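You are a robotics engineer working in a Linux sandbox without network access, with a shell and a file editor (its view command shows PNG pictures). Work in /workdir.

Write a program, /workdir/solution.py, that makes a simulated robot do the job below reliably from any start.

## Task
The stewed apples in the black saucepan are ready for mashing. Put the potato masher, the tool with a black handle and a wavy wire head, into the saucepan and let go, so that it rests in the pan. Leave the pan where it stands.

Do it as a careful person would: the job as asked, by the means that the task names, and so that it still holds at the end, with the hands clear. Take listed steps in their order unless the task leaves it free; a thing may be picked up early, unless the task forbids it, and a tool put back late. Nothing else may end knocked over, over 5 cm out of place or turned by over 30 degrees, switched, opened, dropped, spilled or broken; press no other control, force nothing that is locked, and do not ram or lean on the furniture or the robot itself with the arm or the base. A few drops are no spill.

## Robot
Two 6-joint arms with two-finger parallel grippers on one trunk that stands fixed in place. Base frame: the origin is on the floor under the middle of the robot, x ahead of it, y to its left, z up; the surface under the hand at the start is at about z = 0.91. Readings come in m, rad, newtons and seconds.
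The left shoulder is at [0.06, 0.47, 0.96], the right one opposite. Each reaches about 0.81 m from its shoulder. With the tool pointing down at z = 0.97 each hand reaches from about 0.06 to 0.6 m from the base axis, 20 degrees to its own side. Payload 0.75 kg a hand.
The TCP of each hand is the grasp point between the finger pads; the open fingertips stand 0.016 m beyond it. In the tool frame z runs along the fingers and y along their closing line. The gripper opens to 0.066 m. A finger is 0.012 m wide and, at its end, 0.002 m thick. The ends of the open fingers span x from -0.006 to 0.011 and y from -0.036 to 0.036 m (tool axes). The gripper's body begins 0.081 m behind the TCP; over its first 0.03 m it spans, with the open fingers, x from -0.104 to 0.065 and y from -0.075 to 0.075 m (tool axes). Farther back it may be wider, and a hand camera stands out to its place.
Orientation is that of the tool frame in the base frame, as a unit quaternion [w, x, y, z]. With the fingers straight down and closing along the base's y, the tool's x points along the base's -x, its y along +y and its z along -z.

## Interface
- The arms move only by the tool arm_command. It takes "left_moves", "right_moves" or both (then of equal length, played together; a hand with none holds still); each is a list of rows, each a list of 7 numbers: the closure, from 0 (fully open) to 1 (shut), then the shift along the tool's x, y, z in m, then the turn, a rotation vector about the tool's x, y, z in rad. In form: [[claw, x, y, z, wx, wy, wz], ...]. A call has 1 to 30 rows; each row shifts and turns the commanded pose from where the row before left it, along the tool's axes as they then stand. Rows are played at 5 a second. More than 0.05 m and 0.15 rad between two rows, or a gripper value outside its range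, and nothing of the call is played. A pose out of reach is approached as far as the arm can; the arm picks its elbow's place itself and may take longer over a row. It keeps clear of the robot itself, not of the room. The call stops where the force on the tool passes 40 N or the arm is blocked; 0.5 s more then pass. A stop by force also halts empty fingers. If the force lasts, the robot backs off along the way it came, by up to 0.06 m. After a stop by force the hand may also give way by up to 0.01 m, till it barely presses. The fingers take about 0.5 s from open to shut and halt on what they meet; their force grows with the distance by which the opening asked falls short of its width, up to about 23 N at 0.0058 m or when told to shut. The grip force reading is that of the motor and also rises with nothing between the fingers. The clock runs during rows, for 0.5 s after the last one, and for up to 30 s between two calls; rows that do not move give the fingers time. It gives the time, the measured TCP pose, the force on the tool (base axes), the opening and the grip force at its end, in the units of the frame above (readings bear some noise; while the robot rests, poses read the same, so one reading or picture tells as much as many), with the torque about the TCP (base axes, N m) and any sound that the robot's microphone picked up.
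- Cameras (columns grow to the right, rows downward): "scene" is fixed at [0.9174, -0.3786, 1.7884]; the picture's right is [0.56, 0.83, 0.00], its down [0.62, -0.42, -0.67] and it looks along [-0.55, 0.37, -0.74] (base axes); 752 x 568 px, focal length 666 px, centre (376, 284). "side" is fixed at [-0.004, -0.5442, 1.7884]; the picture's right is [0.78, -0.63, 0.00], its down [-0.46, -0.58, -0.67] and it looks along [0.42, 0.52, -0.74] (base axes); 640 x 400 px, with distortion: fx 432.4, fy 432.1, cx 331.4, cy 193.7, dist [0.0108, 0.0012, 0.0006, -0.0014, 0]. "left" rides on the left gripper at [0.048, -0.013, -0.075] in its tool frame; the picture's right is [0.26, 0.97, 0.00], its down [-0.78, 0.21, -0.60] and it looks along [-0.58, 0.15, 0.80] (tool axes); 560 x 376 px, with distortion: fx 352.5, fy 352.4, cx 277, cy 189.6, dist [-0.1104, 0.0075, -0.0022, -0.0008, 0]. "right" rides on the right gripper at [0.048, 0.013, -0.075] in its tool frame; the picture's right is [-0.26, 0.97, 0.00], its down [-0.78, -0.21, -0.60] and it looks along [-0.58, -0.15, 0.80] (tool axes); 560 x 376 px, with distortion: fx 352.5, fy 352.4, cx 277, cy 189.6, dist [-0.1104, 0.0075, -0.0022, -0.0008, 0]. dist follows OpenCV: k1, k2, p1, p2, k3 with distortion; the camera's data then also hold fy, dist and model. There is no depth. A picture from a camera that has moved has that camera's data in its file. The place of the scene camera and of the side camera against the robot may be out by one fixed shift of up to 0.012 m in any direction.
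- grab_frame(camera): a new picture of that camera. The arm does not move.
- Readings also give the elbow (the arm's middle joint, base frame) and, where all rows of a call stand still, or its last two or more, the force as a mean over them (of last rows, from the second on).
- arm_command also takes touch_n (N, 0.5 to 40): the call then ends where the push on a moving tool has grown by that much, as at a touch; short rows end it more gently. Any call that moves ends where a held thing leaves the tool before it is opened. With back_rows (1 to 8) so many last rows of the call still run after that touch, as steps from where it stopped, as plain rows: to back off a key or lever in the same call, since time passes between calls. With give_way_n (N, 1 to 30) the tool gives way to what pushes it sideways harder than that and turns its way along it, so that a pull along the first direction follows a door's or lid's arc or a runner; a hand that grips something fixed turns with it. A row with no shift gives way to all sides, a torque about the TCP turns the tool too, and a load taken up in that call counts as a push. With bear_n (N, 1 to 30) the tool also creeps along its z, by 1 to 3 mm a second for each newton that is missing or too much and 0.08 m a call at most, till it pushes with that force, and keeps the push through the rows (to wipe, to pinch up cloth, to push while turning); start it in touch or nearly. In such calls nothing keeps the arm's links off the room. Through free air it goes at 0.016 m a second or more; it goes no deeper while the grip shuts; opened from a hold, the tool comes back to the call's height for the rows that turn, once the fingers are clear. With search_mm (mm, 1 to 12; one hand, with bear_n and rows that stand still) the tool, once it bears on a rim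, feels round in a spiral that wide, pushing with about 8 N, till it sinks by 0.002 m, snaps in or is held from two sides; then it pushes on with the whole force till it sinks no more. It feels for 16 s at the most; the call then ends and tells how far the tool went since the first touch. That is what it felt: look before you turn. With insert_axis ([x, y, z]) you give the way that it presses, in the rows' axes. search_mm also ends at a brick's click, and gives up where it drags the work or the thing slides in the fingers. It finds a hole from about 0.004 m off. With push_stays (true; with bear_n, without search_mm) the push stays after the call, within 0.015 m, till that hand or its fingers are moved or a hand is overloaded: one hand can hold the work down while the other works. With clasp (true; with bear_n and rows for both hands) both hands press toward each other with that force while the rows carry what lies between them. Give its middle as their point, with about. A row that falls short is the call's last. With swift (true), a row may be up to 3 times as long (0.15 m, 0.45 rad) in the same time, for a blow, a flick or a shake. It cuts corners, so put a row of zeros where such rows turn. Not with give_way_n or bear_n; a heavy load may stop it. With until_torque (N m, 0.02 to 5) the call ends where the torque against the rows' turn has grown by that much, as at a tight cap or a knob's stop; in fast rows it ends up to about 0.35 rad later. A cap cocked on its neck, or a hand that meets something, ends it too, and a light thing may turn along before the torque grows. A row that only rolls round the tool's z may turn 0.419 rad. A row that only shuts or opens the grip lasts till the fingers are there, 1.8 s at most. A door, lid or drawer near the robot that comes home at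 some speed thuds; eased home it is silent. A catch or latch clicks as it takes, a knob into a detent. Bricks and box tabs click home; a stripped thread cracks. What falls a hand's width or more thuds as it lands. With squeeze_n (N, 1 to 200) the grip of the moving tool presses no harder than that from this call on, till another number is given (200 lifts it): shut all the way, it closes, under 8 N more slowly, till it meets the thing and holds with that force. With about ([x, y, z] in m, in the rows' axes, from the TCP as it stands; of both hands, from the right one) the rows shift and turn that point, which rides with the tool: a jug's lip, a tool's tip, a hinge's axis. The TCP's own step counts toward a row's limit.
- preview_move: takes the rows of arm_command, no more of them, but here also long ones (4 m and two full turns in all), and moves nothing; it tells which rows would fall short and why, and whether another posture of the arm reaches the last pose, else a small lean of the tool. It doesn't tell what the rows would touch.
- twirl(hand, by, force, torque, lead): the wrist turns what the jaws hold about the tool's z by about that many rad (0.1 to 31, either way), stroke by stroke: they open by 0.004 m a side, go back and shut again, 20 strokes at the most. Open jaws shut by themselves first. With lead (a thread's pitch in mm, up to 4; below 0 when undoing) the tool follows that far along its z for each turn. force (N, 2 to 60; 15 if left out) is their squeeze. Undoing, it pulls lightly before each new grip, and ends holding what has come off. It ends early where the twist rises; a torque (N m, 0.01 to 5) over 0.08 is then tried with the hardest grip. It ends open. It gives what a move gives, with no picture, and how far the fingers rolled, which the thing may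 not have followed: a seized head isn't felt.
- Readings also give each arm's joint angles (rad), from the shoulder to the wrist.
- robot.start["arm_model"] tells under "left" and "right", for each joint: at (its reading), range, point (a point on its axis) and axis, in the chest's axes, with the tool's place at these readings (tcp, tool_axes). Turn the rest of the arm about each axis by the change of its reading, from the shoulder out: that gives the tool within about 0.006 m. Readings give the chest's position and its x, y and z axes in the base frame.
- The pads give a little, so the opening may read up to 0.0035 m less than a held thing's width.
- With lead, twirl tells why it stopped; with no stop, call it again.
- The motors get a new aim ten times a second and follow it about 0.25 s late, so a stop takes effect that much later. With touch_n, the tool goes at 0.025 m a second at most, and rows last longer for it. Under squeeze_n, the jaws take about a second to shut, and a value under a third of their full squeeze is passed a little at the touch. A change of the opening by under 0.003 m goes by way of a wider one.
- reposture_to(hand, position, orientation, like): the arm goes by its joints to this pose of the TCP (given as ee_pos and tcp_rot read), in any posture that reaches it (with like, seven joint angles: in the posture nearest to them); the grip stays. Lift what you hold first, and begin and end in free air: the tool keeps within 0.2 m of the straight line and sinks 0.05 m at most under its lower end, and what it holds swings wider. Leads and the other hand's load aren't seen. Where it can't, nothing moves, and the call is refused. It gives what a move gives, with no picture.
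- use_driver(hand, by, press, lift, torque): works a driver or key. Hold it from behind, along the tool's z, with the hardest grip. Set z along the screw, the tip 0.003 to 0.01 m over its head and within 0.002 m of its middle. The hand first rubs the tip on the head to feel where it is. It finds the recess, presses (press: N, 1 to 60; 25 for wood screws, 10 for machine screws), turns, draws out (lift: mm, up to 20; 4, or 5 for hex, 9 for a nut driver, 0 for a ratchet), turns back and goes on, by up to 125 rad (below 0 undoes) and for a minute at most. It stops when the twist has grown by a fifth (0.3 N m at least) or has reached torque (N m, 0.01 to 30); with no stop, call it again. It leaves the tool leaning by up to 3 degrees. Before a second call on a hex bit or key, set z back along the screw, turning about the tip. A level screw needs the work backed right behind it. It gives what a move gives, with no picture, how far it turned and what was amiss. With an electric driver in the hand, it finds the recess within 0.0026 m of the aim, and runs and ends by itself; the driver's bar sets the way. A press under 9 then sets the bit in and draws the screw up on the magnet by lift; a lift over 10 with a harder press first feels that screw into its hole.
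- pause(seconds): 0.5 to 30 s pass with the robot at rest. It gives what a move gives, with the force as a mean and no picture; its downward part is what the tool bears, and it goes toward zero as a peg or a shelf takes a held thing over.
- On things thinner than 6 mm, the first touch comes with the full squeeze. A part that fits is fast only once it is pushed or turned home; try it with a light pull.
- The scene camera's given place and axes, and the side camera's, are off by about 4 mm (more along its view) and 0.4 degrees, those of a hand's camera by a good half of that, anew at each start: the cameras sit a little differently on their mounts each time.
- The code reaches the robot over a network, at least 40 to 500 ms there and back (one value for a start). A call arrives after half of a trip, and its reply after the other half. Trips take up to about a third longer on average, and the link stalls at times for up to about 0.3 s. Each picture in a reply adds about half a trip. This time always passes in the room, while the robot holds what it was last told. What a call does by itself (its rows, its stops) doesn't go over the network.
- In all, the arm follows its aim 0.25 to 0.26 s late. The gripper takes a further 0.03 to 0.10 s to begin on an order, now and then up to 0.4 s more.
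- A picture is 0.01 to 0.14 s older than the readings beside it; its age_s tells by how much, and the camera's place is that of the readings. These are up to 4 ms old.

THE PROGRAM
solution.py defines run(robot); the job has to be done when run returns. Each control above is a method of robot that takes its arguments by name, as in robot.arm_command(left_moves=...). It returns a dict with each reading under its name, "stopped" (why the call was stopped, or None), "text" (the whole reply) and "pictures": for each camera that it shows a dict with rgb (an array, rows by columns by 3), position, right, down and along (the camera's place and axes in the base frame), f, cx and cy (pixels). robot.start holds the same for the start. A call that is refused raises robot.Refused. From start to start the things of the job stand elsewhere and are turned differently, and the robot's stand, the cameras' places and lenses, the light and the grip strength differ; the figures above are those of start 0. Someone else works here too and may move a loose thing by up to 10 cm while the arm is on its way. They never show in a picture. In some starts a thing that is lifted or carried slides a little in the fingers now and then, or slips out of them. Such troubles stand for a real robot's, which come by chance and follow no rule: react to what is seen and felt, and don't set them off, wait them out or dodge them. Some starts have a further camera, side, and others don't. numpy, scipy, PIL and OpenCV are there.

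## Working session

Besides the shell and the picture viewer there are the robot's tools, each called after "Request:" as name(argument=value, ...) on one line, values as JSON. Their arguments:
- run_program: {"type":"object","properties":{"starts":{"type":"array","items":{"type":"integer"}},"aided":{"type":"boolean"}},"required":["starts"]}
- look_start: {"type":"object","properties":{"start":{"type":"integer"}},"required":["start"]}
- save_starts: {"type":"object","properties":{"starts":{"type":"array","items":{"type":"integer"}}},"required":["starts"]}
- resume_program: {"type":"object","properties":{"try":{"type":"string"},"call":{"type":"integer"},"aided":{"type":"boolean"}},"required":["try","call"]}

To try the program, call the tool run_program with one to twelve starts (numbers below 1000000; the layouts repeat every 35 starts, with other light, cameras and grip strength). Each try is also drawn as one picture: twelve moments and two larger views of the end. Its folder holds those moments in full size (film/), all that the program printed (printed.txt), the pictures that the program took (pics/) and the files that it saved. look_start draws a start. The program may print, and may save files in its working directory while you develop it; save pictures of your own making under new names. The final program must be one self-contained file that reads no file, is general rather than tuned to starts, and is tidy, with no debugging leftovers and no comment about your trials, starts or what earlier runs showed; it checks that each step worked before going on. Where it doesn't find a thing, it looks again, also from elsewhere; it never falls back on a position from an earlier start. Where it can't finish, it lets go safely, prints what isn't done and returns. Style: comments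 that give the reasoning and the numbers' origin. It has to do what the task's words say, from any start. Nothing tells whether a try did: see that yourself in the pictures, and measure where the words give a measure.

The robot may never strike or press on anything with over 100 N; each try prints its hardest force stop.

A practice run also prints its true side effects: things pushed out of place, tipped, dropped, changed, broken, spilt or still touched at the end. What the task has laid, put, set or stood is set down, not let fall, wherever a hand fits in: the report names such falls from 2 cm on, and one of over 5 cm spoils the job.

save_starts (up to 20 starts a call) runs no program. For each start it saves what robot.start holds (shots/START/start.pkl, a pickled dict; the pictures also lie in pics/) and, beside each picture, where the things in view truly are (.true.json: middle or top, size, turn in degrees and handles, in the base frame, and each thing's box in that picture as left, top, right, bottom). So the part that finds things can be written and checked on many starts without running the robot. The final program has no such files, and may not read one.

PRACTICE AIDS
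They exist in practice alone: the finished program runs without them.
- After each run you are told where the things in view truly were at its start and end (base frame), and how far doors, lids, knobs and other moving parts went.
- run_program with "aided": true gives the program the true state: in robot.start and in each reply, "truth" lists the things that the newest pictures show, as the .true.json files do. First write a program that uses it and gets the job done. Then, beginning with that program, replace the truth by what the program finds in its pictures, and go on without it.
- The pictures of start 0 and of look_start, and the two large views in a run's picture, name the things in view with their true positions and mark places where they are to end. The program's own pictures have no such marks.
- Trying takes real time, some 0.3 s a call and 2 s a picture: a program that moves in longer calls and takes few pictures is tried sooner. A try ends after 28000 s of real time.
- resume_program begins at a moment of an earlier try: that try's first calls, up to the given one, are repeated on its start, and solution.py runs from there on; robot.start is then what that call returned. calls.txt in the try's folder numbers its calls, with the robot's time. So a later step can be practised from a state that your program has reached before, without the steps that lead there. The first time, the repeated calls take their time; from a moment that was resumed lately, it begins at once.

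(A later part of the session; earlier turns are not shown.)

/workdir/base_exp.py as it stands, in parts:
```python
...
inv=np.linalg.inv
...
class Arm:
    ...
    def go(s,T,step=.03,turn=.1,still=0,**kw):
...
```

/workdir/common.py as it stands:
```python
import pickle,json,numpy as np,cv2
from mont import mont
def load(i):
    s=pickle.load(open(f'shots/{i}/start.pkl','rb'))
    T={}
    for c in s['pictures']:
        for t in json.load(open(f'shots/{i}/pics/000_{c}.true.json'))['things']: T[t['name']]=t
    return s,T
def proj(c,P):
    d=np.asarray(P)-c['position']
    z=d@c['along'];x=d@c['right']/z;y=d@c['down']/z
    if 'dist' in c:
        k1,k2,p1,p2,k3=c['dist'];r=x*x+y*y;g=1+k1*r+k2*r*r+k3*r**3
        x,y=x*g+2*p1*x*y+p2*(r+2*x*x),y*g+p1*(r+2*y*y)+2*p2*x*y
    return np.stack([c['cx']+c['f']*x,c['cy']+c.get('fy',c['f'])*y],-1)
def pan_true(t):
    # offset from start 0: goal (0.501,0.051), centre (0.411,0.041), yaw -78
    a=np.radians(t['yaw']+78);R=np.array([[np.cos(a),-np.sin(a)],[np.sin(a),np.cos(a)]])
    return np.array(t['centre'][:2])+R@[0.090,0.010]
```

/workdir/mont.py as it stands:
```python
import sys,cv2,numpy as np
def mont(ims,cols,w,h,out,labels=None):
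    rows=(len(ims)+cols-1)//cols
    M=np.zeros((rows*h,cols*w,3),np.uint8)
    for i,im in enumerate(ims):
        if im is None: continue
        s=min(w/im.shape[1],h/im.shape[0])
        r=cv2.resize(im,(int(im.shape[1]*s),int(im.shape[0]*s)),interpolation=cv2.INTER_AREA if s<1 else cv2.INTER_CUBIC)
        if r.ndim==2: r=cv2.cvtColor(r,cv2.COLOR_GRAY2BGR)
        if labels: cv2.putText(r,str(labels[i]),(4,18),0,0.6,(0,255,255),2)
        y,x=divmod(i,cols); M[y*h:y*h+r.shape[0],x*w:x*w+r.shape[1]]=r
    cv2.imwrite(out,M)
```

```bash
cd /workdir
mkdir -p src; cat > src/p1.py <<'E'
"""Put the potato masher into the saucepan and let go.

The masher is longer than the pan is wide and its handle is the heavy end. It
stays in only with its head on the pan's floor near one wall and its handle
leaning on the opposite rim, so that is how it is set down. It is gripped at
its balance point. Where no arm can both take it that way and reach the pan,
it is first moved to a bare piece of the counter from which one can.

Masher and pan are found by fitting their shapes to the pictures: roughly with
the fixed cameras, then exactly with the camera of the hand that acts, whose
errors it shares with the fingers. Units are m and rad; a pose is a 4 x 4
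matrix in the base frame, and most functions take whole arrays of them.
"""
from dataclasses import dataclass, replace

import cv2
import numpy as np
from numpy import radians
from numpy.linalg import inv, norm
from scipy.spatial.transform import Rotation


# ------------------------------------------------------------------ geometry

X, Y, Z = np.eye(3)


def turn(axis, angle=1.0):
    """Rotation matrices for the rotation vectors angle * axis."""
    vector = np.asarray(angle, float)[..., None] * axis
    matrix = Rotation.from_rotvec(vector.reshape(-1, 3)).as_matrix()
    return matrix.reshape(vector.shape[:-1] + (3, 3))


def pose(rotation=np.eye(3), position=np.zeros(3)):
    position = np.asarray(position, float)
    shape = np.broadcast_shapes(rotation.shape[:-2], position.shape[:-1])
    result = np.zeros(shape + (4, 4))
    result[..., :3, :3] = rotation
    result[..., :3, 3] = position
    result[..., 3, 3] = 1
    return result


def shifted(frame, shift):
    return pose(position=shift) @ frame


def carried(frame, points):
    """Base coordinates of points that are given in a frame."""
    points = np.asarray(points, float)
    if points.ndim == 1:
        return frame[..., :3, :3] @ points + frame[..., :3, 3]
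    return points @ np.swapaxes(frame[..., :3, :3], -1, -2) + frame[..., None, :3, 3]


def xyz(x, y, z):
    return np.stack(np.broadcast_arrays(x, y, z), -1).astype(float)


def unit(vector):
    return vector / (norm(vector, axis=-1, keepdims=True) + 1e-12)


def grid(*values):
    """All combinations of the values, one flat array for each argument."""
    return [a.ravel() for a in np.meshgrid(*values, indexing="ij")]


def circle(radius, height=0.0, count=90):
    angle = np.linspace(0, 2 * np.pi, count, endpoint=False)
    return xyz(radius * np.cos(angle), radius * np.sin(angle), height)


# -------------------------------------------------------------------- shapes
# Sizes of the masher, the pan and the fingers are measured from pictures.

COUNTER = 0.91

# Masher frame: origin in the middle of the wavy head, x along the handle to
# its end, y across the wire frame.
HANDLE_X = np.linspace(0.143, 0.239, 13)
HANDLE_R = np.interp(HANDLE_X, [0.143, 0.155, 0.185, 0.222, 0.239],
                     [0.0133, 0.0138, 0.0130, 0.0146, 0.0136])
BALANCE = 0.158     # x of the centre of mass: the handle outweighs the wire
LYING_HEIGHT = COUNTER + 0.020      # of the balance point, on the counter
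LYING_SLOPE = radians(-4)           # the head props the front up


def wire_points():
    """Points 5 mm apart along the wire. Its halves differ by half a turn."""
    arc = np.linspace(0, np.pi, 7)
    bend_y, bend_z = 0.009 * np.cos(arc), 0.009 * np.sin(arc)
    half = np.vstack([
        [(0.133, 0.0045, 0), (0.126, 0.005, 0), (0.104, 0.033, 0),
         (0.058, 0.0435, 0), (0, 0.0435, 0), (0, 0.036, 0)],
        xyz(0, 0.027 + bend_y, -0.016 - bend_z),
        xyz(0, 0.009 + bend_y, 0.0215 + bend_z),
        [(0, 0, 0)]])
    length = np.r_[0, np.cumsum(norm(np.diff(half, axis=0), axis=1))]
    steps = np.arange(0.002, length[-1], 0.005)
    half = np.stack([np.interp(steps, length, c) for c in half.T], -1)
    return np.vstack([half, half[::-1] * (1, -1, -1)])


WIRE = wire_points()
MASHER_POINTS = np.vstack([WIRE[::3], xyz(HANDLE_X, 0, 0)])
MASHER_RADII = np.r_[np.full(len(WIRE[::3]), 0.002), HANDLE_R]

# Pan frame: origin in the middle of the rim, x towards the pan's handle.
RIM_RADIUS = 0.101
RIM_HEIGHT = COUNTER + 0.118
PAN_DEPTH = 0.102
APPLE_DEPTH = 0.065
PAN_HANDLE = xyz(np.linspace(0.13, 0.275, 12), 0,
                 np.interp(np.arange(12), [0, 6, 11], [-0.008, 0.012, 0.014]))
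PAN_HANDLE_R = 0.014


def masher_pose(point, yaw, slope, roll, at=BALANCE):
    """The masher with its axis through point at x = at; yaw and slope are the
    handle's direction."""
    rotation = turn(Z, yaw) @ turn(-Y, slope) @ turn(X, roll)
    return pose(rotation, point - at * rotation[..., 0])


def lying_pose(x, y, yaw, roll=0.0):
    return masher_pose(xyz(x, y, LYING_HEIGHT), yaw, LYING_SLOPE, roll)


def masher_angles(masher):
    yaw, pitch, roll = Rotation.from_matrix(masher[:3, :3]).as_euler("ZYX")
    return yaw, -pitch, roll


def finger_points(opening, side, thickness=1.0):
    """Points on a finger's back (thickness 1) or pad (0) in the tool frame.
    It widens from its tip to 0.048 x 0.023 at 0.061 behind it."""
    along, across = grid(np.linspace(0, 1.15, 9), np.linspace(-1, 1, 3))
    x = (1 - along) * (0.0025 + 0.0075 * across) + along * 0.024 * across
    y = opening / 2 + thickness * (0.003 + 0.02 * along)
    return xyz(x, side * y, 0.016 - 0.061 * along)


# -------------------------------------------------------------------- seeing

def blurred(image, sigma):
    return cv2.GaussianBlur(image, (0, 0), sigma)


def ramp(value, low, high):
    return np.clip((value - low) / (high - low), 0, 1)


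class View:
    """A picture with its camera model and the feature maps for the fits.

    The maps come in three levels, coarse to fine. For a hand's camera, tool
    and opening tell where the fingers hide the view.
    """

    def __init__(self, picture, tool=None, opening=None):
        self.origin = np.array(picture["position"], float)
        self.axes = np.array([picture[k] for k in ("right", "down", "along")], float)
        self.focal = np.array([picture["f"], picture.get("fy", picture["f"])])
        self.centre = np.array([picture["cx"], picture["cy"]])
        self.distortion = picture.get("dist")
        self.on_hand = tool is not None
        rgb = np.ascontiguousarray(picture["rgb"], np.uint8)

        self.open = np.ones(rgb.shape[:2], np.float32)
        if self.on_hand:
            for side in (-1, 1):
                finger = np.vstack([finger_points(opening, side, t) for t in (0, 1.4)])
                self.paint(self.open, carried(tool, finger), 0)

        # The bright part of a picture is mostly counter, which serves as the
        # white against which exposure and colour cast are taken out.
        grey = rgb.mean(2, dtype=np.float32)
        white = np.median(rgb[grey >= np.percentile(grey, 75)], axis=0).astype(np.float32)
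        self.grey = grey / white.mean()

        def lightness_and_yellow(image):
            log = np.log((image.astype(np.float32) + 12) / (white + 12))
            return log.mean(2), (log[..., 0] + log[..., 1]) / 2 - log[..., 2]

        # A median over twice the wire's width wipes the wire out. Against that
        # it is lighter or darker on plain ground and greyer on the apples.
        self.light, yellow = lightness_and_yellow(blurred(rgb, 0.6))
        ground, ground_yellow = lightness_and_yellow(
            cv2.medianBlur(rgb, 31 if self.on_hand else 9))
        self.apples = ramp(ground_yellow, 0.2, 0.35)
        thin = (self.apples * ramp(ground_yellow - yellow, 0.12, 0.35)
                + (1 - self.apples) * ramp(abs(self.light - ground), 0.03, 0.16))

        self.blur = (7.0, 3.0, 1.2) if self.on_hand else (2.5, 1.4, 0.8)     # px
        wire_px = 2.5 if self.on_hand else 0.6
        widths = [np.hypot(b, wire_px) for b in self.blur]
        self.wires = [(blurred(thin, w) - blurred(thin, 3 * w)) * gain
                      for w, gain in zip(widths, (4.0, 2.6, 2.2))]
        self.greys = [blurred(self.grey, b) for b in self.blur]
        # The bare rim is bright in blue, where apples and pan are both dark.
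        blue = rgb[..., 2].astype(np.float32)
        self.blues = [np.log(blurred(blue, b) + 12) for b in self.blur]

    def project(self, points):
        local = (points - self.origin) @ self.axes.T
        depth = np.maximum(local[..., 2], 1e-3)
        x, y = local[..., 0] / depth, local[..., 1] / depth
        if self.distortion is not None:
            k1, k2, p1, p2, k3 = self.distortion
            # Capped, as the polynomial folds back outside the picture.
            x, y = np.clip(x, -9, 9), np.clip(y, -9, 9)
            r = np.minimum(x * x + y * y, 1.6)
            gain = 1 + r * (k1 + r * (k2 + r * k3))
            x, y = (x * gain + 2 * p1 * x * y + p2 * (r + 2 * x * x),
                    y * gain + 2 * p2 * x * y + p1 * (r + 2 * y * y))
        return (np.stack([x, y], -1) * self.focal + self.centre).astype(np.float32)

    def sample(self, image, points, border=cv2.BORDER_REPLICATE):
        pixels = self.project(points)
        table = pixels.reshape(-1, pixels.shape[-2], 2)
        # cv2.remap takes fewer than 32768 rows at a time.
        parts = [cv2.remap(image, table[i:i + 30000], None, cv2.INTER_LINEAR, borderMode=border)
                 for i in range(0, len(table), 30000)]
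        return np.vstack(parts).reshape(pixels.shape[:-1])

    def shows(self, points):
        return self.sample(self.open, points, cv2.BORDER_CONSTANT)

    def paint(self, image, points, value):
        outline = cv2.convexHull(self.project(points).round().astype(np.int32))
        cv2.fillConvexPoly(image, outline, value)

    def blur_size(self, points, level):
        """The length that the blur of a level spans at these points."""
        distance = norm(points - self.origin, axis=-1, keepdims=True)
        return distance * self.blur[level] / self.focal[0]


def seen_mean(values, shown, least):
    """Mean over the points in view; it fades where under a share least are."""
    return (values * shown).sum(-1) / np.maximum(shown.sum(-1), least * shown.shape[-1])


def wire_match(view, masher, level):
    points = carried(masher, WIRE)
    found = np.clip(view.sample(view.wires[level], points), -0.3, 1.2)
    return seen_mean(found, view.shows(points), 0.4)


def handle_match(view, masher, level):
    """How well the handle's outline parts dark inside from lighter outside."""
    centres = carried(masher, xyz(HANDLE_X, 0, 0))
    rays = unit(centres - view.origin)
    across = unit(np.cross(masher[..., None, :3, 0], rays))
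    ends = np.cross(rays, across)[..., [0, -1], :] * [[-0.8], [1.0]]
    outward = np.concatenate([across, -across, ends], -2)
    index = np.r_[0:len(HANDLE_X), 0:len(HANDLE_X), 0, -1]
    outline = centres[..., index, :] + HANDLE_R[index, None] * outward
    step = 1.5 * view.blur_size(outline, level) * outward
    inside = view.sample(view.greys[level], outline - step)
    outside = view.sample(view.greys[level], outline + step)
    contrast = np.clip(1.7 * (outside - inside) / (outside + 0.08), -0.2, 1.2)
    return seen_mean(contrast, view.shows(outline + step), 0.35 if view.on_hand else 0.8)


def masher_match(views, masher, level=2):
    """About 1 for a masher in plain view and under 0.4 for anything else."""
    total = 0
    for view in views:
        wire, handle = wire_match(view, masher, level), handle_match(view, masher, level)
        total = total + (wire + handle + np.minimum(wire, handle)) / 3
    return total / len(views)


def rim_match(view, pan, level=2):
    """How well a light line runs along the rim. Outside it there may be
    counter, which is lighter still, so that side is not held against it."""
    centre = pan[..., None, :3, 3]
    points = carried(pan, circle(RIM_RADIUS))
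    tangent = np.cross(pan[..., None, :3, 2], points - centre)
    outward = unit(np.cross(points - view.origin, tangent))
    step = (0.002 + 2 * view.blur_size(points, level)) * outward
    inner, rim, outer = (view.sample(view.blues[level], points + k * step) for k in (-1, 0, 1))
    scale = (0.15, 0.3, 0.45)[level]
    over_inner, over_outer = np.tanh((rim - inner) / scale), np.tanh((rim - outer) / scale)
    line = np.maximum(np.minimum(over_inner, over_outer), 0)
    return seen_mean(0.3 * over_inner + line, view.shows(points), 0.45)


def fit(match, guess, frame, spread, tries=1500):
    """The pose near guess that matches best, and its match.

    spread holds the expected errors of guess: three shifts and three turns
    about the axes of frame. A cloud of trial poses is drawn together round
    its best members (the cross-entropy method), from blurred to sharp maps.
    """
    random = np.random.default_rng(0)
    local = inv(frame) @ guess

    def poses(errors):
        errors = errors * spread
        return frame @ pose(turn(errors[..., 3:]), errors[..., :3]) @ local

    cloud = random.normal(size=(tries, 6)) * random.uniform(0.1, 1.4, (tries, 1))
    for level in [0] * 4 + [1] * 6 + [2] * 12:
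        # An error of twice the spread has to gain 0.03 in match.
        merit = match(poses(cloud), level) - 0.0075 * (cloud ** 2).sum(1)
        best = cloud[np.argsort(-merit)[:30]]
        scatter = 1.7 * np.cov(best.T) + 1e-4 * np.eye(6)
        cloud = np.vstack([best[:5], random.multivariate_normal(best[:15].mean(0), scatter, 220)])
    result = poses(best[0])
    return result, float(match(result, 2))


def fit_masher(views, guess, frame, spread):
    return fit(lambda masher, level: masher_match(views, masher, level), guess, frame, spread)


def best_masher(view, guesses, spread, keep):
    """Fit the few best of many guesses that differ from one another."""
    merit = np.concatenate([masher_match([view], guesses[i:i + 4000], 0)
                            for i in range(0, len(guesses), 4000)])
    ends = carried(guesses, xyz([0, HANDLE_X[-1]], 0, 0))
    fits = []
    for _ in range(keep):
        i = merit.argmax()
        about = guesses[i] @ pose(position=BALANCE * X)
        about = about @ pose(turn(-X, masher_angles(guesses[i])[2]))
        fits.append(fit_masher([view], guesses[i], about, spread))
        merit[norm(ends - ends[i], axis=-1).max(-1) < 0.025] = -1
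    return max(fits, key=lambda found: found[1])


# A map of the counter in 5 mm cells, out to beyond the arms' reach.
CELL = 0.005
MAP_X, MAP_Y = np.meshgrid(np.arange(0.1, 1.15, CELL), np.arange(-0.9, 0.9, CELL), indexing="ij")


def find_lying_masher(view):
    """The best match for a masher on the counter: (pose, match)."""
    cells = xyz(MAP_X, MAP_Y, LYING_HEIGHT)
    grey = view.sample(view.greys[2], cells)
    # Only the middles of dark patches as thick as the handle are tried, and
    # only near something light, which leaves out the robot's black table.
    core = cv2.dilate(grey, np.ones((3, 3)))
    around = cv2.blur(grey, (13, 13))
    merit = (around - core) / (around + 0.1) * view.shows(cells) * (core < 0.45) * (around > 0.25)
    spots = np.argsort(-merit, axis=None)[:400]
    spot, yaw = grid(spots, radians(np.arange(0, 360, 6)))
    guesses = masher_pose(cells.reshape(-1, 3)[spot] - 0.002 * Z, yaw, LYING_SLOPE, 0.0,
                          at=HANDLE_X.mean())
    # The head can also lie on a slanting edge, so the roll is left wide.
    return best_masher(view, guesses, [0.006, 0.004, 0.001, 0.4, 0.02, 0.06], keep=3)


def find_masher_at_rim(view, pan):
    """The best match for a masher that leans on the rim or lies across it."""
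    random = np.random.default_rng(0)
    count = 60000
    bearing = random.uniform(0, 2 * np.pi, count)
    at = random.uniform(0.05, 0.22, count)
    lift = np.where(at > HANDLE_X[0] - 0.01, 0.016, 0.005)
    point = pan[:3, 3] + xyz(RIM_RADIUS * np.cos(bearing), RIM_RADIUS * np.sin(bearing), lift)
    guesses = masher_pose(point, bearing + random.normal(0, 0.4, count),
                          random.uniform(-0.9, 0.7, count),
                          random.uniform(-np.pi / 2, np.pi / 2, count), at[:, None])
    above_counter = carried(guesses, MASHER_POINTS)[..., 2].min(-1) > COUNTER
    return best_masher(view, guesses[above_counter], [0.01, 0.006, 0.004, 0.4, 0.1, 0.1], keep=6)


def fit_pan(view, guess, reach):
    """The upright pan within reach of guess, by its rim: (pose, match)."""
    steps = np.arange(-reach, reach + 1e-6, 0.004)
    guesses = shifted(guess, xyz(*grid(steps, steps), 0))
    guess = guesses[rim_match(view, guesses, 1).argmax()]
    return fit(lambda pan, level: rim_match(view, pan, max(level, 1)), guess, guess,
               [0.004, 0.004, 0.002, 0, 0, 0], tries=300)


def find_pan(view):
    """The rim round the largest patch of apple colour: (pose, match)."""
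    cells = xyz(MAP_X, MAP_Y, RIM_HEIGHT - APPLE_DEPTH / 2)
    share = blurred(view.sample(view.apples, cells) * view.shows(cells), 0.04 / CELL)
    # Wood is yellow too, but goes on beyond the size of a pan.
    merit = share - blurred(share, 0.1 / CELL)
    fits = []
    for _ in range(3):
        spot = np.unravel_index(merit.argmax(), merit.shape)
        pan, match = fit_pan(view, pose(position=(*cells[spot][:2], RIM_HEIGHT)), 0.06)
        fits.append((pan, match * ramp(share[spot], 0.1, 0.3)))
        merit[norm(cells - cells[spot], axis=-1) < 0.12] = -1
    return max(fits, key=lambda found: found[1])


def pan_handle_match(view, pan):
    """A dark bar with an edge on both sides, on a bright bracket."""
    bar = carried(pan, PAN_HANDLE)
    side = pan[..., None, :3, 1]
    middle = view.sample(view.greys[1], bar)
    edges = [abs(view.sample(view.light, bar + s * (PAN_HANDLE_R + 0.005) * side)
                 - view.sample(view.light, bar + s * (PAN_HANDLE_R - 0.004) * side))
             for s in (-1, 1)]
    bracket = view.sample(view.light, carried(pan, xyz(0.113, [-0.022, 0, 0.022], -0.012)))
    shine = abs(bracket[..., 1] - (bracket[..., 0] + bracket[..., 2]) / 2)
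    return (np.tanh(np.minimum(*edges) / 0.2).mean(-1) + 0.5 * np.tanh(shine / 0.5)
            - 2 * ramp(middle, 0.4, 0.7).mean(-1))


def pan_heading(sightings):
    """The direction of the pan's handle from pairs of a view and the pan in it."""
    headings = radians(np.arange(0, 360, 1.5))
    merit = sum(pan_handle_match(view, pose(turn(Z, headings), pan[:3, 3]))
                for view, pan in sightings)
    return headings[(np.roll(merit, 1) + merit + np.roll(merit, -1)).argmax()]


def bare_counter(view, masher):
    """For each map cell, how far bare counter extends round it.

    Bare is what can be reached from the masher's place without crossing an
    edge in the picture; the hob, the floor and all things have such edges.
    """
    light = blurred(view.light, 1.0)
    slope = np.hypot(cv2.Sobel(light, -1, 1, 0), cv2.Sobel(light, -1, 0, 1)) / 8
    plain = ((slope < 0.022) & (view.greys[1] > 0.4)).astype(np.float32)
    own = np.zeros_like(plain)
    view.paint(own, (carried(masher, MASHER_POINTS)[:, None] + circle(0.03, count=8)).reshape(-1, 3), 1)
    cells = xyz(MAP_X, MAP_Y, COUNTER)
    _, parts = cv2.connectedComponents(
        cv2.erode(plain * (1 - own), np.ones((3, 3))).astype(np.uint8), connectivity=4)
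    beside = parts[(cv2.dilate(own, np.ones((9, 9))) > own) & (parts > 0)]
    if not len(beside):
        return np.zeros(MAP_X.shape, np.float32)
    counter = (parts == np.bincount(beside).argmax()).astype(np.float32)
    # The masher's own place counts too, as far as it lies within the counter.
    within = np.zeros_like(plain)
    cv2.fillConvexPoly(within, cv2.convexHull(cv2.findNonZero(counter)), 1)
    bare = view.sample(np.maximum(counter, cv2.dilate(own, np.ones((5, 5))) * within),
                       cells, cv2.BORDER_CONSTANT) > 0.5
    # Specks of grain are not things.
    _, parts, sizes, _ = cv2.connectedComponentsWithStats((~bare).astype(np.uint8))
    bare |= sizes[parts, cv2.CC_STAT_AREA] < 12
    return cv2.distanceTransform(bare.astype(np.uint8), cv2.DIST_L2, 5) * CELL
E
cat > t1.py <<'E'
import sys,time
from common import *
exec(open('src/p1.py').read())
np.set_printoptions(precision=3,suppress=True,linewidth=200)
def job(i):
    s,T=load(i);m=T['potato masher'];p=pan_true(T['saucepan']);out=[];sg=[]
    for cam in ('scene','side'):
        if cam not in s['pictures']: continue
        t=time.process_time();v=View(s['pictures'][cam]);M,sc=find_lying_masher(v);P,ps=find_pan(v);sg.append((v,P))
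        e=carried(M,[.125,0,.0065])-m['centre'];a=np.degrees(masher_angles(M))
        w=lambda x:(x+180)%360-180
        out.append([*e[:2]*1e3,w(a[0]-m['yaw']-90),a[2],sc,*(P[:2,3]-p)*1e3,ps,w(np.degrees(pan_heading([(v,P)]))-T['saucepan']['yaw']+112),time.process_time()-t])
    return out
if __name__=='__main__':
    from multiprocessing import Pool
    import os
    ids=sorted(int(x) for x in os.listdir('shots'))
    R=Pool(2).map(job,ids)
    for k in (0,1):
        A=np.array([r[k] for r in R if len(r)>k]);I=[i for i,r in zip(ids,R) if len(r)>k]
        bad=(np.hypot(A[:,0],A[:,1])>28)|(abs(A[:,2])>5)|(A[:,4]<.55)|(np.hypot(A[:,5],A[:,6])>28)|(abs(A[:,8])>8)|(A[:,7]<.4)
        print('cam',k,len(A),'\nmed',np.median(A[~bad],0),'\nstd',A[~bad].std(0),'\nmin',A[~bad].min(0))
        for i,a,b in zip(I,A,bad):
            if b:print(i,a.round(2))
E
export OMP_NUM_THREADS=1 OPENBLAS_NUM_THREADS=1; time python t1.py
```

```text
cam 0 40 
med [-6.08  -0.264  0.04  -0.292  0.727  2.386 -1.466  0.643  0.5    1.117] 
std [8.546 4.966 0.409 1.33  0.082 7.15  5.122 0.149 1.064 0.055] 
min [-21.184  -9.279  -0.932  -2.361   0.597  -9.328  -8.744   0.435  -2.      1.067]
2 [-301.94  445.2   -75.88    5.81    0.28  -16.29    2.71    0.5     1.      1.22]
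5 [  95.16 -108.23 -174.7    -8.57    0.3     5.35    8.31    0.73   -1.5     1.24]
8 [-148.67  607.54 -148.06  -13.9     0.34    4.33  -10.12    0.65    0.5     1.11]
10 [-145.48  458.68   90.86  -57.77    0.47   -2.08    0.95    0.83    1.5     1.06]
13 [-36.38 522.17 -75.68 -26.32   0.33  -0.64   3.82   0.71   1.     1.15]
16 [ -7.81 -16.21   0.35  -1.03   0.77  -0.85 -10.4    0.84  37.     1.18]
17 [-28.09 128.8  -90.21  14.6    0.28   0.24  -7.04   0.47   1.5    1.12]
18 [  93.44 -124.68  -10.95   10.31    0.32   10.59    1.34    0.76    0.5     1.12]
22 [-310.55  308.34  120.49   -6.72    0.25   -7.14  -10.26    0.64   -4.5     1.12]
23 [-107.15  530.22   79.96  -45.46    0.38    9.87    2.73    0.57    0.5     1.18]
24 [-406.95  316.66   77.05   -9.83    0.38   -4.55   -0.19    0.78   -1.      1.09]
25 [-178.19  437.3   123.55   -4.61    0.27   -1.07   -8.92    0.49    0.      1.11]
26 [-98.18 419.82  24.58   4.02   0.27  -6.62   9.28   0.61  -3.     1.1 ]
28 [-189.39  301.84   16.23   12.79    0.2     2.21   -6.02    0.43    1.      1.16]
29 [-115.22  497.39 -170.23  -59.48    0.44   -9.35   -4.51    0.8     1.5     1.12]
33 [-195.99  428.01  -42.98   14.62    0.16   -2.09    5.83    0.51    2.      1.07]
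36 [241.74 618.07 -96.96  -5.03   0.35  -0.25   1.99   0.63  -1.5    1.09]
37 [ 72.74 559.71 -18.7  -21.08   0.19 -11.88  -6.3    0.48   1.     1.13]
39 [-314.51  388.4   -66.09   22.5     0.38  -10.48    8.39    0.52    2.5     1.09]
cam 1 40 
med [-0.402  4.459  0.117 -0.391  0.639 -0.307  0.291  0.564 -0.25   1.315] 
std [5.798 7.21  0.422 1.289 0.053 4.584 5.319 0.123 1.097 0.052] 
min [-12.797 -12.231  -0.677  -3.052   0.577  -9.419 -10.876   0.441  -2.5     1.268]
1 [-124.27  528.93  116.55  -36.76    0.43    2.15    0.32    0.56   -1.5     1.51]
3 [-326.38  151.58  -82.48   10.83    0.32    7.63   -9.18    0.39    1.      1.39]
4 [191.13 254.17  15.08 -41.35   0.5    5.5   -0.07   0.4    1.     1.39]
5 [-337.68  254.13 -125.01    1.64    0.33    2.32   -4.33    0.53    3.      1.37]
6 [ 397.56 -148.05 -173.2    -5.94    0.36    0.34   -1.18    0.46   -0.5     1.29]
7 [-91.78 373.62 -61.87  -0.81   0.45  -5.02  -1.27   0.52  -1.     1.25]
8 [ 274.58 -125.13  124.63  -21.84    0.57   -2.35   -1.21    0.53   -1.      1.31]
9 [259.91 -99.18 150.22   0.27   0.32  -2.97   2.04   0.6    1.     1.33]
10 [ 2.74  0.88  1.81 -2.05  0.57 -4.17  4.92  0.4  -1.5   1.26]
11 [-227.67  160.11 -148.55   16.05    0.24   -2.86   -3.      0.71   56.5     1.32]
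14 [ 45.77 561.92 -84.18  20.2    0.5    1.05   5.63   0.54  -3.     1.29]
15 [ 135.03  500.43 -129.2    54.05    0.44    6.7    -1.98    0.48   -0.5     1.37]
17 [-19.97 395.31 -42.03  34.82   0.46  -7.34  -3.33   0.59  -1.5    1.34]
27 [-7.61 -7.77  0.56  0.14  0.67 -1.75  0.31  0.78 44.    1.39]
28 [-233.07  529.23   34.32  -48.93    0.35   -4.76   -2.79    0.54   -2.      1.29]
30 [-192.13  159.83   56.88   22.27    0.3     5.09    2.8     0.48    0.      1.39]
33 [-3.91  0.84 -0.2  -0.67  0.54  0.59 -4.41  0.56 -1.    1.25]
35 [-5.3  -9.04 -0.8  -0.26  0.51  4.92 -1.83  0.46  1.    1.3 ]
36 [277.08 -92.95 143.94   4.64   0.33   1.46   3.88   0.53   0.     1.31]
39 [ 77.3  542.57 172.76  -4.61   0.3    4.     1.1    0.57  -2.     1.29]
real	0m50.951s
user	1m29.932s
sys	0m9.173s
```

```bash
cd /workdir; python - <<'E'
s=open('src/p1.py').read()
s=s.replace("""    spots = np.argsort(-merit, axis=None)[:400]
""","""    merit *= merit > cv2.dilate(merit, np.ones((3, 3))) - 0.03
    spots = np.argsort(-merit, axis=None)[:800]
""").replace("""    around = cv2.blur(grey, (13, 13))
""","""    around = cv2.medianBlur((100 * grey).clip(0, 255).astype(np.uint8), 21) / 100
""").replace("""    # Only the middles of dark patches as thick as the handle are tried, and
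    # only near something light, which leaves out the robot's black table.""","""    # Only the middles of dark patches as thick as the handle are tried, and only
    # in mostly light surroundings, which leaves out the robot's black table.""")
open('src/p1.py','w').write(s)
E
cat > t2.py <<'E'
from common import *
exec(open('src/p1.py').read())
np.set_printoptions(precision=4,suppress=True,linewidth=200)
s0=load(0)[0];cp=lambda c:pose(np.c_[c['right'],c['down'],c['along']],c['position'])
CT=inv(cp(s0['pictures']['right']))@pose(Rotation.from_quat(s0['right_tcp_rot'],scalar_first=True).as_matrix(),s0['right_ee_pos'])
def draw(c,v,M=None,P=None):
    im=(255*(c['rgb'][...,::-1]/255.)**.7).astype(np.uint8).copy()
    pts=[]
    if M is not None:
        ce=carried(M,xyz(HANDLE_X,0,0));a=unit(np.cross(M[:3,0],ce-v.origin))*HANDLE_R[:,None]
        en=np.cross(unit(ce-v.origin),a)
        pts+=[carried(M,WIRE),ce+a,ce-a,ce[:1]-.8*en[:1],ce[-1:]+en[-1:]]
    if P is not None: pts+=[carried(P,circle(RIM_RADIUS))]
    for q in v.project(np.vstack(pts)): cv2.circle(im,tuple(q.round().astype(int)),1,(0,0,255),-1)
    return im
if __name__=='__main__':
  ims=[]
  for run in ['004_start0']+[f'006_start{i}' for i in (35,70,105,140,175,210)]:
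    L=[r for r in pickle.load(open(f'runs/{run}/log.pkl','rb')) if 'right' in r['pictures']]
    for k in (0,1):
        r=L[k];c=r['pictures']['right'];T=cp(c)@CT;v=View(c,T,.066)
        M0=lying_pose(.414-.033,-.253-.0046,radians(188))
        M,sc=fit_masher([v],M0,pose(position=T[:3,3]),[.012,.012,.004,.05,.05,.07])
        print(run,k,'tcp z %.4f'%T[2,3],carried(M,BALANCE*X)-carried(M0,BALANCE*X),np.degrees(masher_angles(M)).round(1),round(sc,2))
        if run in('004_start0','006_start70'): ims.append(draw(c,v,M))
    r=L[-1];c=r['pictures']['right'];T=cp(c)@CT;v=View(c,T,.045)
    P,sc=fit(lambda p,l:rim_match(v,p,l),pose(position=(.501,.051,RIM_HEIGHT)),pose(position=T[:3,3]),[.012,.012,.008,.05,.05,0])
    print('   pan',P[:3,3],np.degrees(P[:2,2]).round(1),round(sc,2))
    if run in('004_start0','006_start140'):
        M,sc=find_masher_at_rim(v,P);R=inv(P)@M
        print('   rest',carried(M,[.125,0,.0065]),[t['centre'] for t in r['truth'] if t['name']=='potato masher'],R[:3,3],np.degrees(masher_angles(R)),sc,(carried(R,WIRE)[:,2]).min()-.002)
        ims.append(draw(c,v,M,P))
  mont(ims,3,560,376,'v/z.png')
E
export OMP_NUM_THREADS=1 OPENBLAS_NUM_THREADS=1; python t2.py; python t1.py
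```

```text
004_start0 0 tcp z 0.9826 [ 0.0028 -0.0041  0.0015] [-174.8   -2.6    0.2] 0.78
004_start0 1 tcp z 0.9283 [-0.0012 -0.0029  0.0038] [-174.7   -2.3    0.4] 0.65
   pan [0.4932 0.0478 1.0257] [-1.   1.6] 0.26
   rest [0.6243 0.1348 1.0135] [[0.528, 0.025, 1.015]] [0.052  0.004  0.0381] [ 46.3409 -26.5346  -3.8562] 0.6714392304420471 -0.022719044844537246
006_start35 0 tcp z 0.9878 [ 0.0121 -0.0075  0.0011] [-175.1   -3.5   -0.2] 0.67
006_start35 1 tcp z 0.9283 [ 0.0086 -0.0047  0.0018] [-175.    -2.8    0.3] 0.45
   pan [0.5098 0.0479 1.0212] [1.6 0.7] 0.67
006_start70 0 tcp z 0.9880 [ 0.0108 -0.0109  0.0015] [-175.3   -3.5    0.1] 0.68
006_start70 1 tcp z 0.9280 [ 0.0069 -0.0079  0.003 ] [-175.2   -3.1    0.3] 0.42
   pan [0.5101 0.0607 1.0214] [1.  0.7] 0.76
006_start105 0 tcp z 0.9883 [ 0.0044 -0.0089  0.0031] [-175.    -3.7   -0.1] 0.7
006_start105 1 tcp z 0.9284 [ 0.0023 -0.0059  0.0046] [-175.1   -2.8    0.5] 0.47
   pan [0.5078 0.0438 1.0248] [ 0.9 -0.6] 0.76
006_start140 0 tcp z 0.9872 [ 0.0076 -0.0085  0.002 ] [-175.2   -3.2   -0.3] 0.69
006_start140 1 tcp z 0.9285 [ 0.0045 -0.0056  0.003 ] [-175.1   -2.6    0.3] 0.46
   pan [0.5081 0.0452 1.0243] [-1.4 -0.5] 0.51
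   rest [0.3788 0.093  1.0143] [[0.499, -0.002, 1.018]] [-0.0621 -0.049   0.0347] [125.6194 -22.4446  13.6387] 0.38172534108161926 -0.018315405195499644
006_start175 0 tcp z 0.9875 [ 0.0066 -0.0075 -0.0005] [-175.    -3.6    0.2] 0.68
006_start175 1 tcp z 0.9282 [ 0.0056 -0.0046 -0.0003] [-174.9   -2.8    0.3] 0.49
   pan [0.5122 0.0415 1.0263] [-1.8 -0.3] 0.66
006_start210 0 tcp z 0.9880 [ 0.0004 -0.0085  0.0023] [-174.8   -3.8    0. ] 0.69
006_start210 1 tcp z 0.9280 [ 0.0006 -0.0053  0.0042] [-174.9   -3.     0.8] 0.46
   pan [0.5082 0.0395 1.0291] [ 0.1 -0.3] 0.62
cam 0 40 
med [-5.745 -0.235  0.096 -0.291  0.721  0.317 -1.161  0.631  0.5    1.543] 
std [8.174 6.18  0.503 1.23  0.08  7.084 5.774 0.139 1.443 0.072] 
min [-22.759  -9.79   -1.239  -2.367   0.586 -11.883 -10.255   0.435  -4.5     1.385]
2 [-30.36   1.12  -0.33   0.21   0.61 -16.29   2.71   0.5    1.     1.55]
16 [ -6.51 -15.28   0.31  -0.75   0.76  -0.85 -10.4    0.84  37.     1.47]
cam 1 40 
med [-2.269  2.074  0.08  -0.394  0.644  0.317 -0.057  0.541 -0.5    1.798] 
std [5.422 6.077 0.397 1.109 0.055 4.375 4.515 0.103 1.106 0.065] 
min [-12.821 -12.231  -0.889  -3.052   0.554  -9.419 -10.876   0.441  -3.      1.686]
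3 [  6.52 -10.73   1.22  -0.92   0.57   7.63  -9.18   0.39   1.     1.81]
4 [ 5.72  2.39 -1.59 -0.28  0.52  5.5  -0.07  0.4   1.    1.77]
5 [  0.72 -14.39  -0.4   -0.33   0.43   2.32  -4.33   0.53   3.     1.77]
10 [ 2.33  2.41  1.28 -0.15  0.55 -4.17  4.92  0.4  -1.5   1.74]
11 [-7.83  3.78  1.39  0.47  0.48 -2.86 -3.    0.71 56.5   1.71]
27 [-7.61 -7.77  0.56  0.14  0.67 -1.75  0.31  0.78 44.    1.87]
35 [-4.3  -8.48 -0.7   0.02  0.51  4.92 -1.83  0.46  1.    1.68]
```

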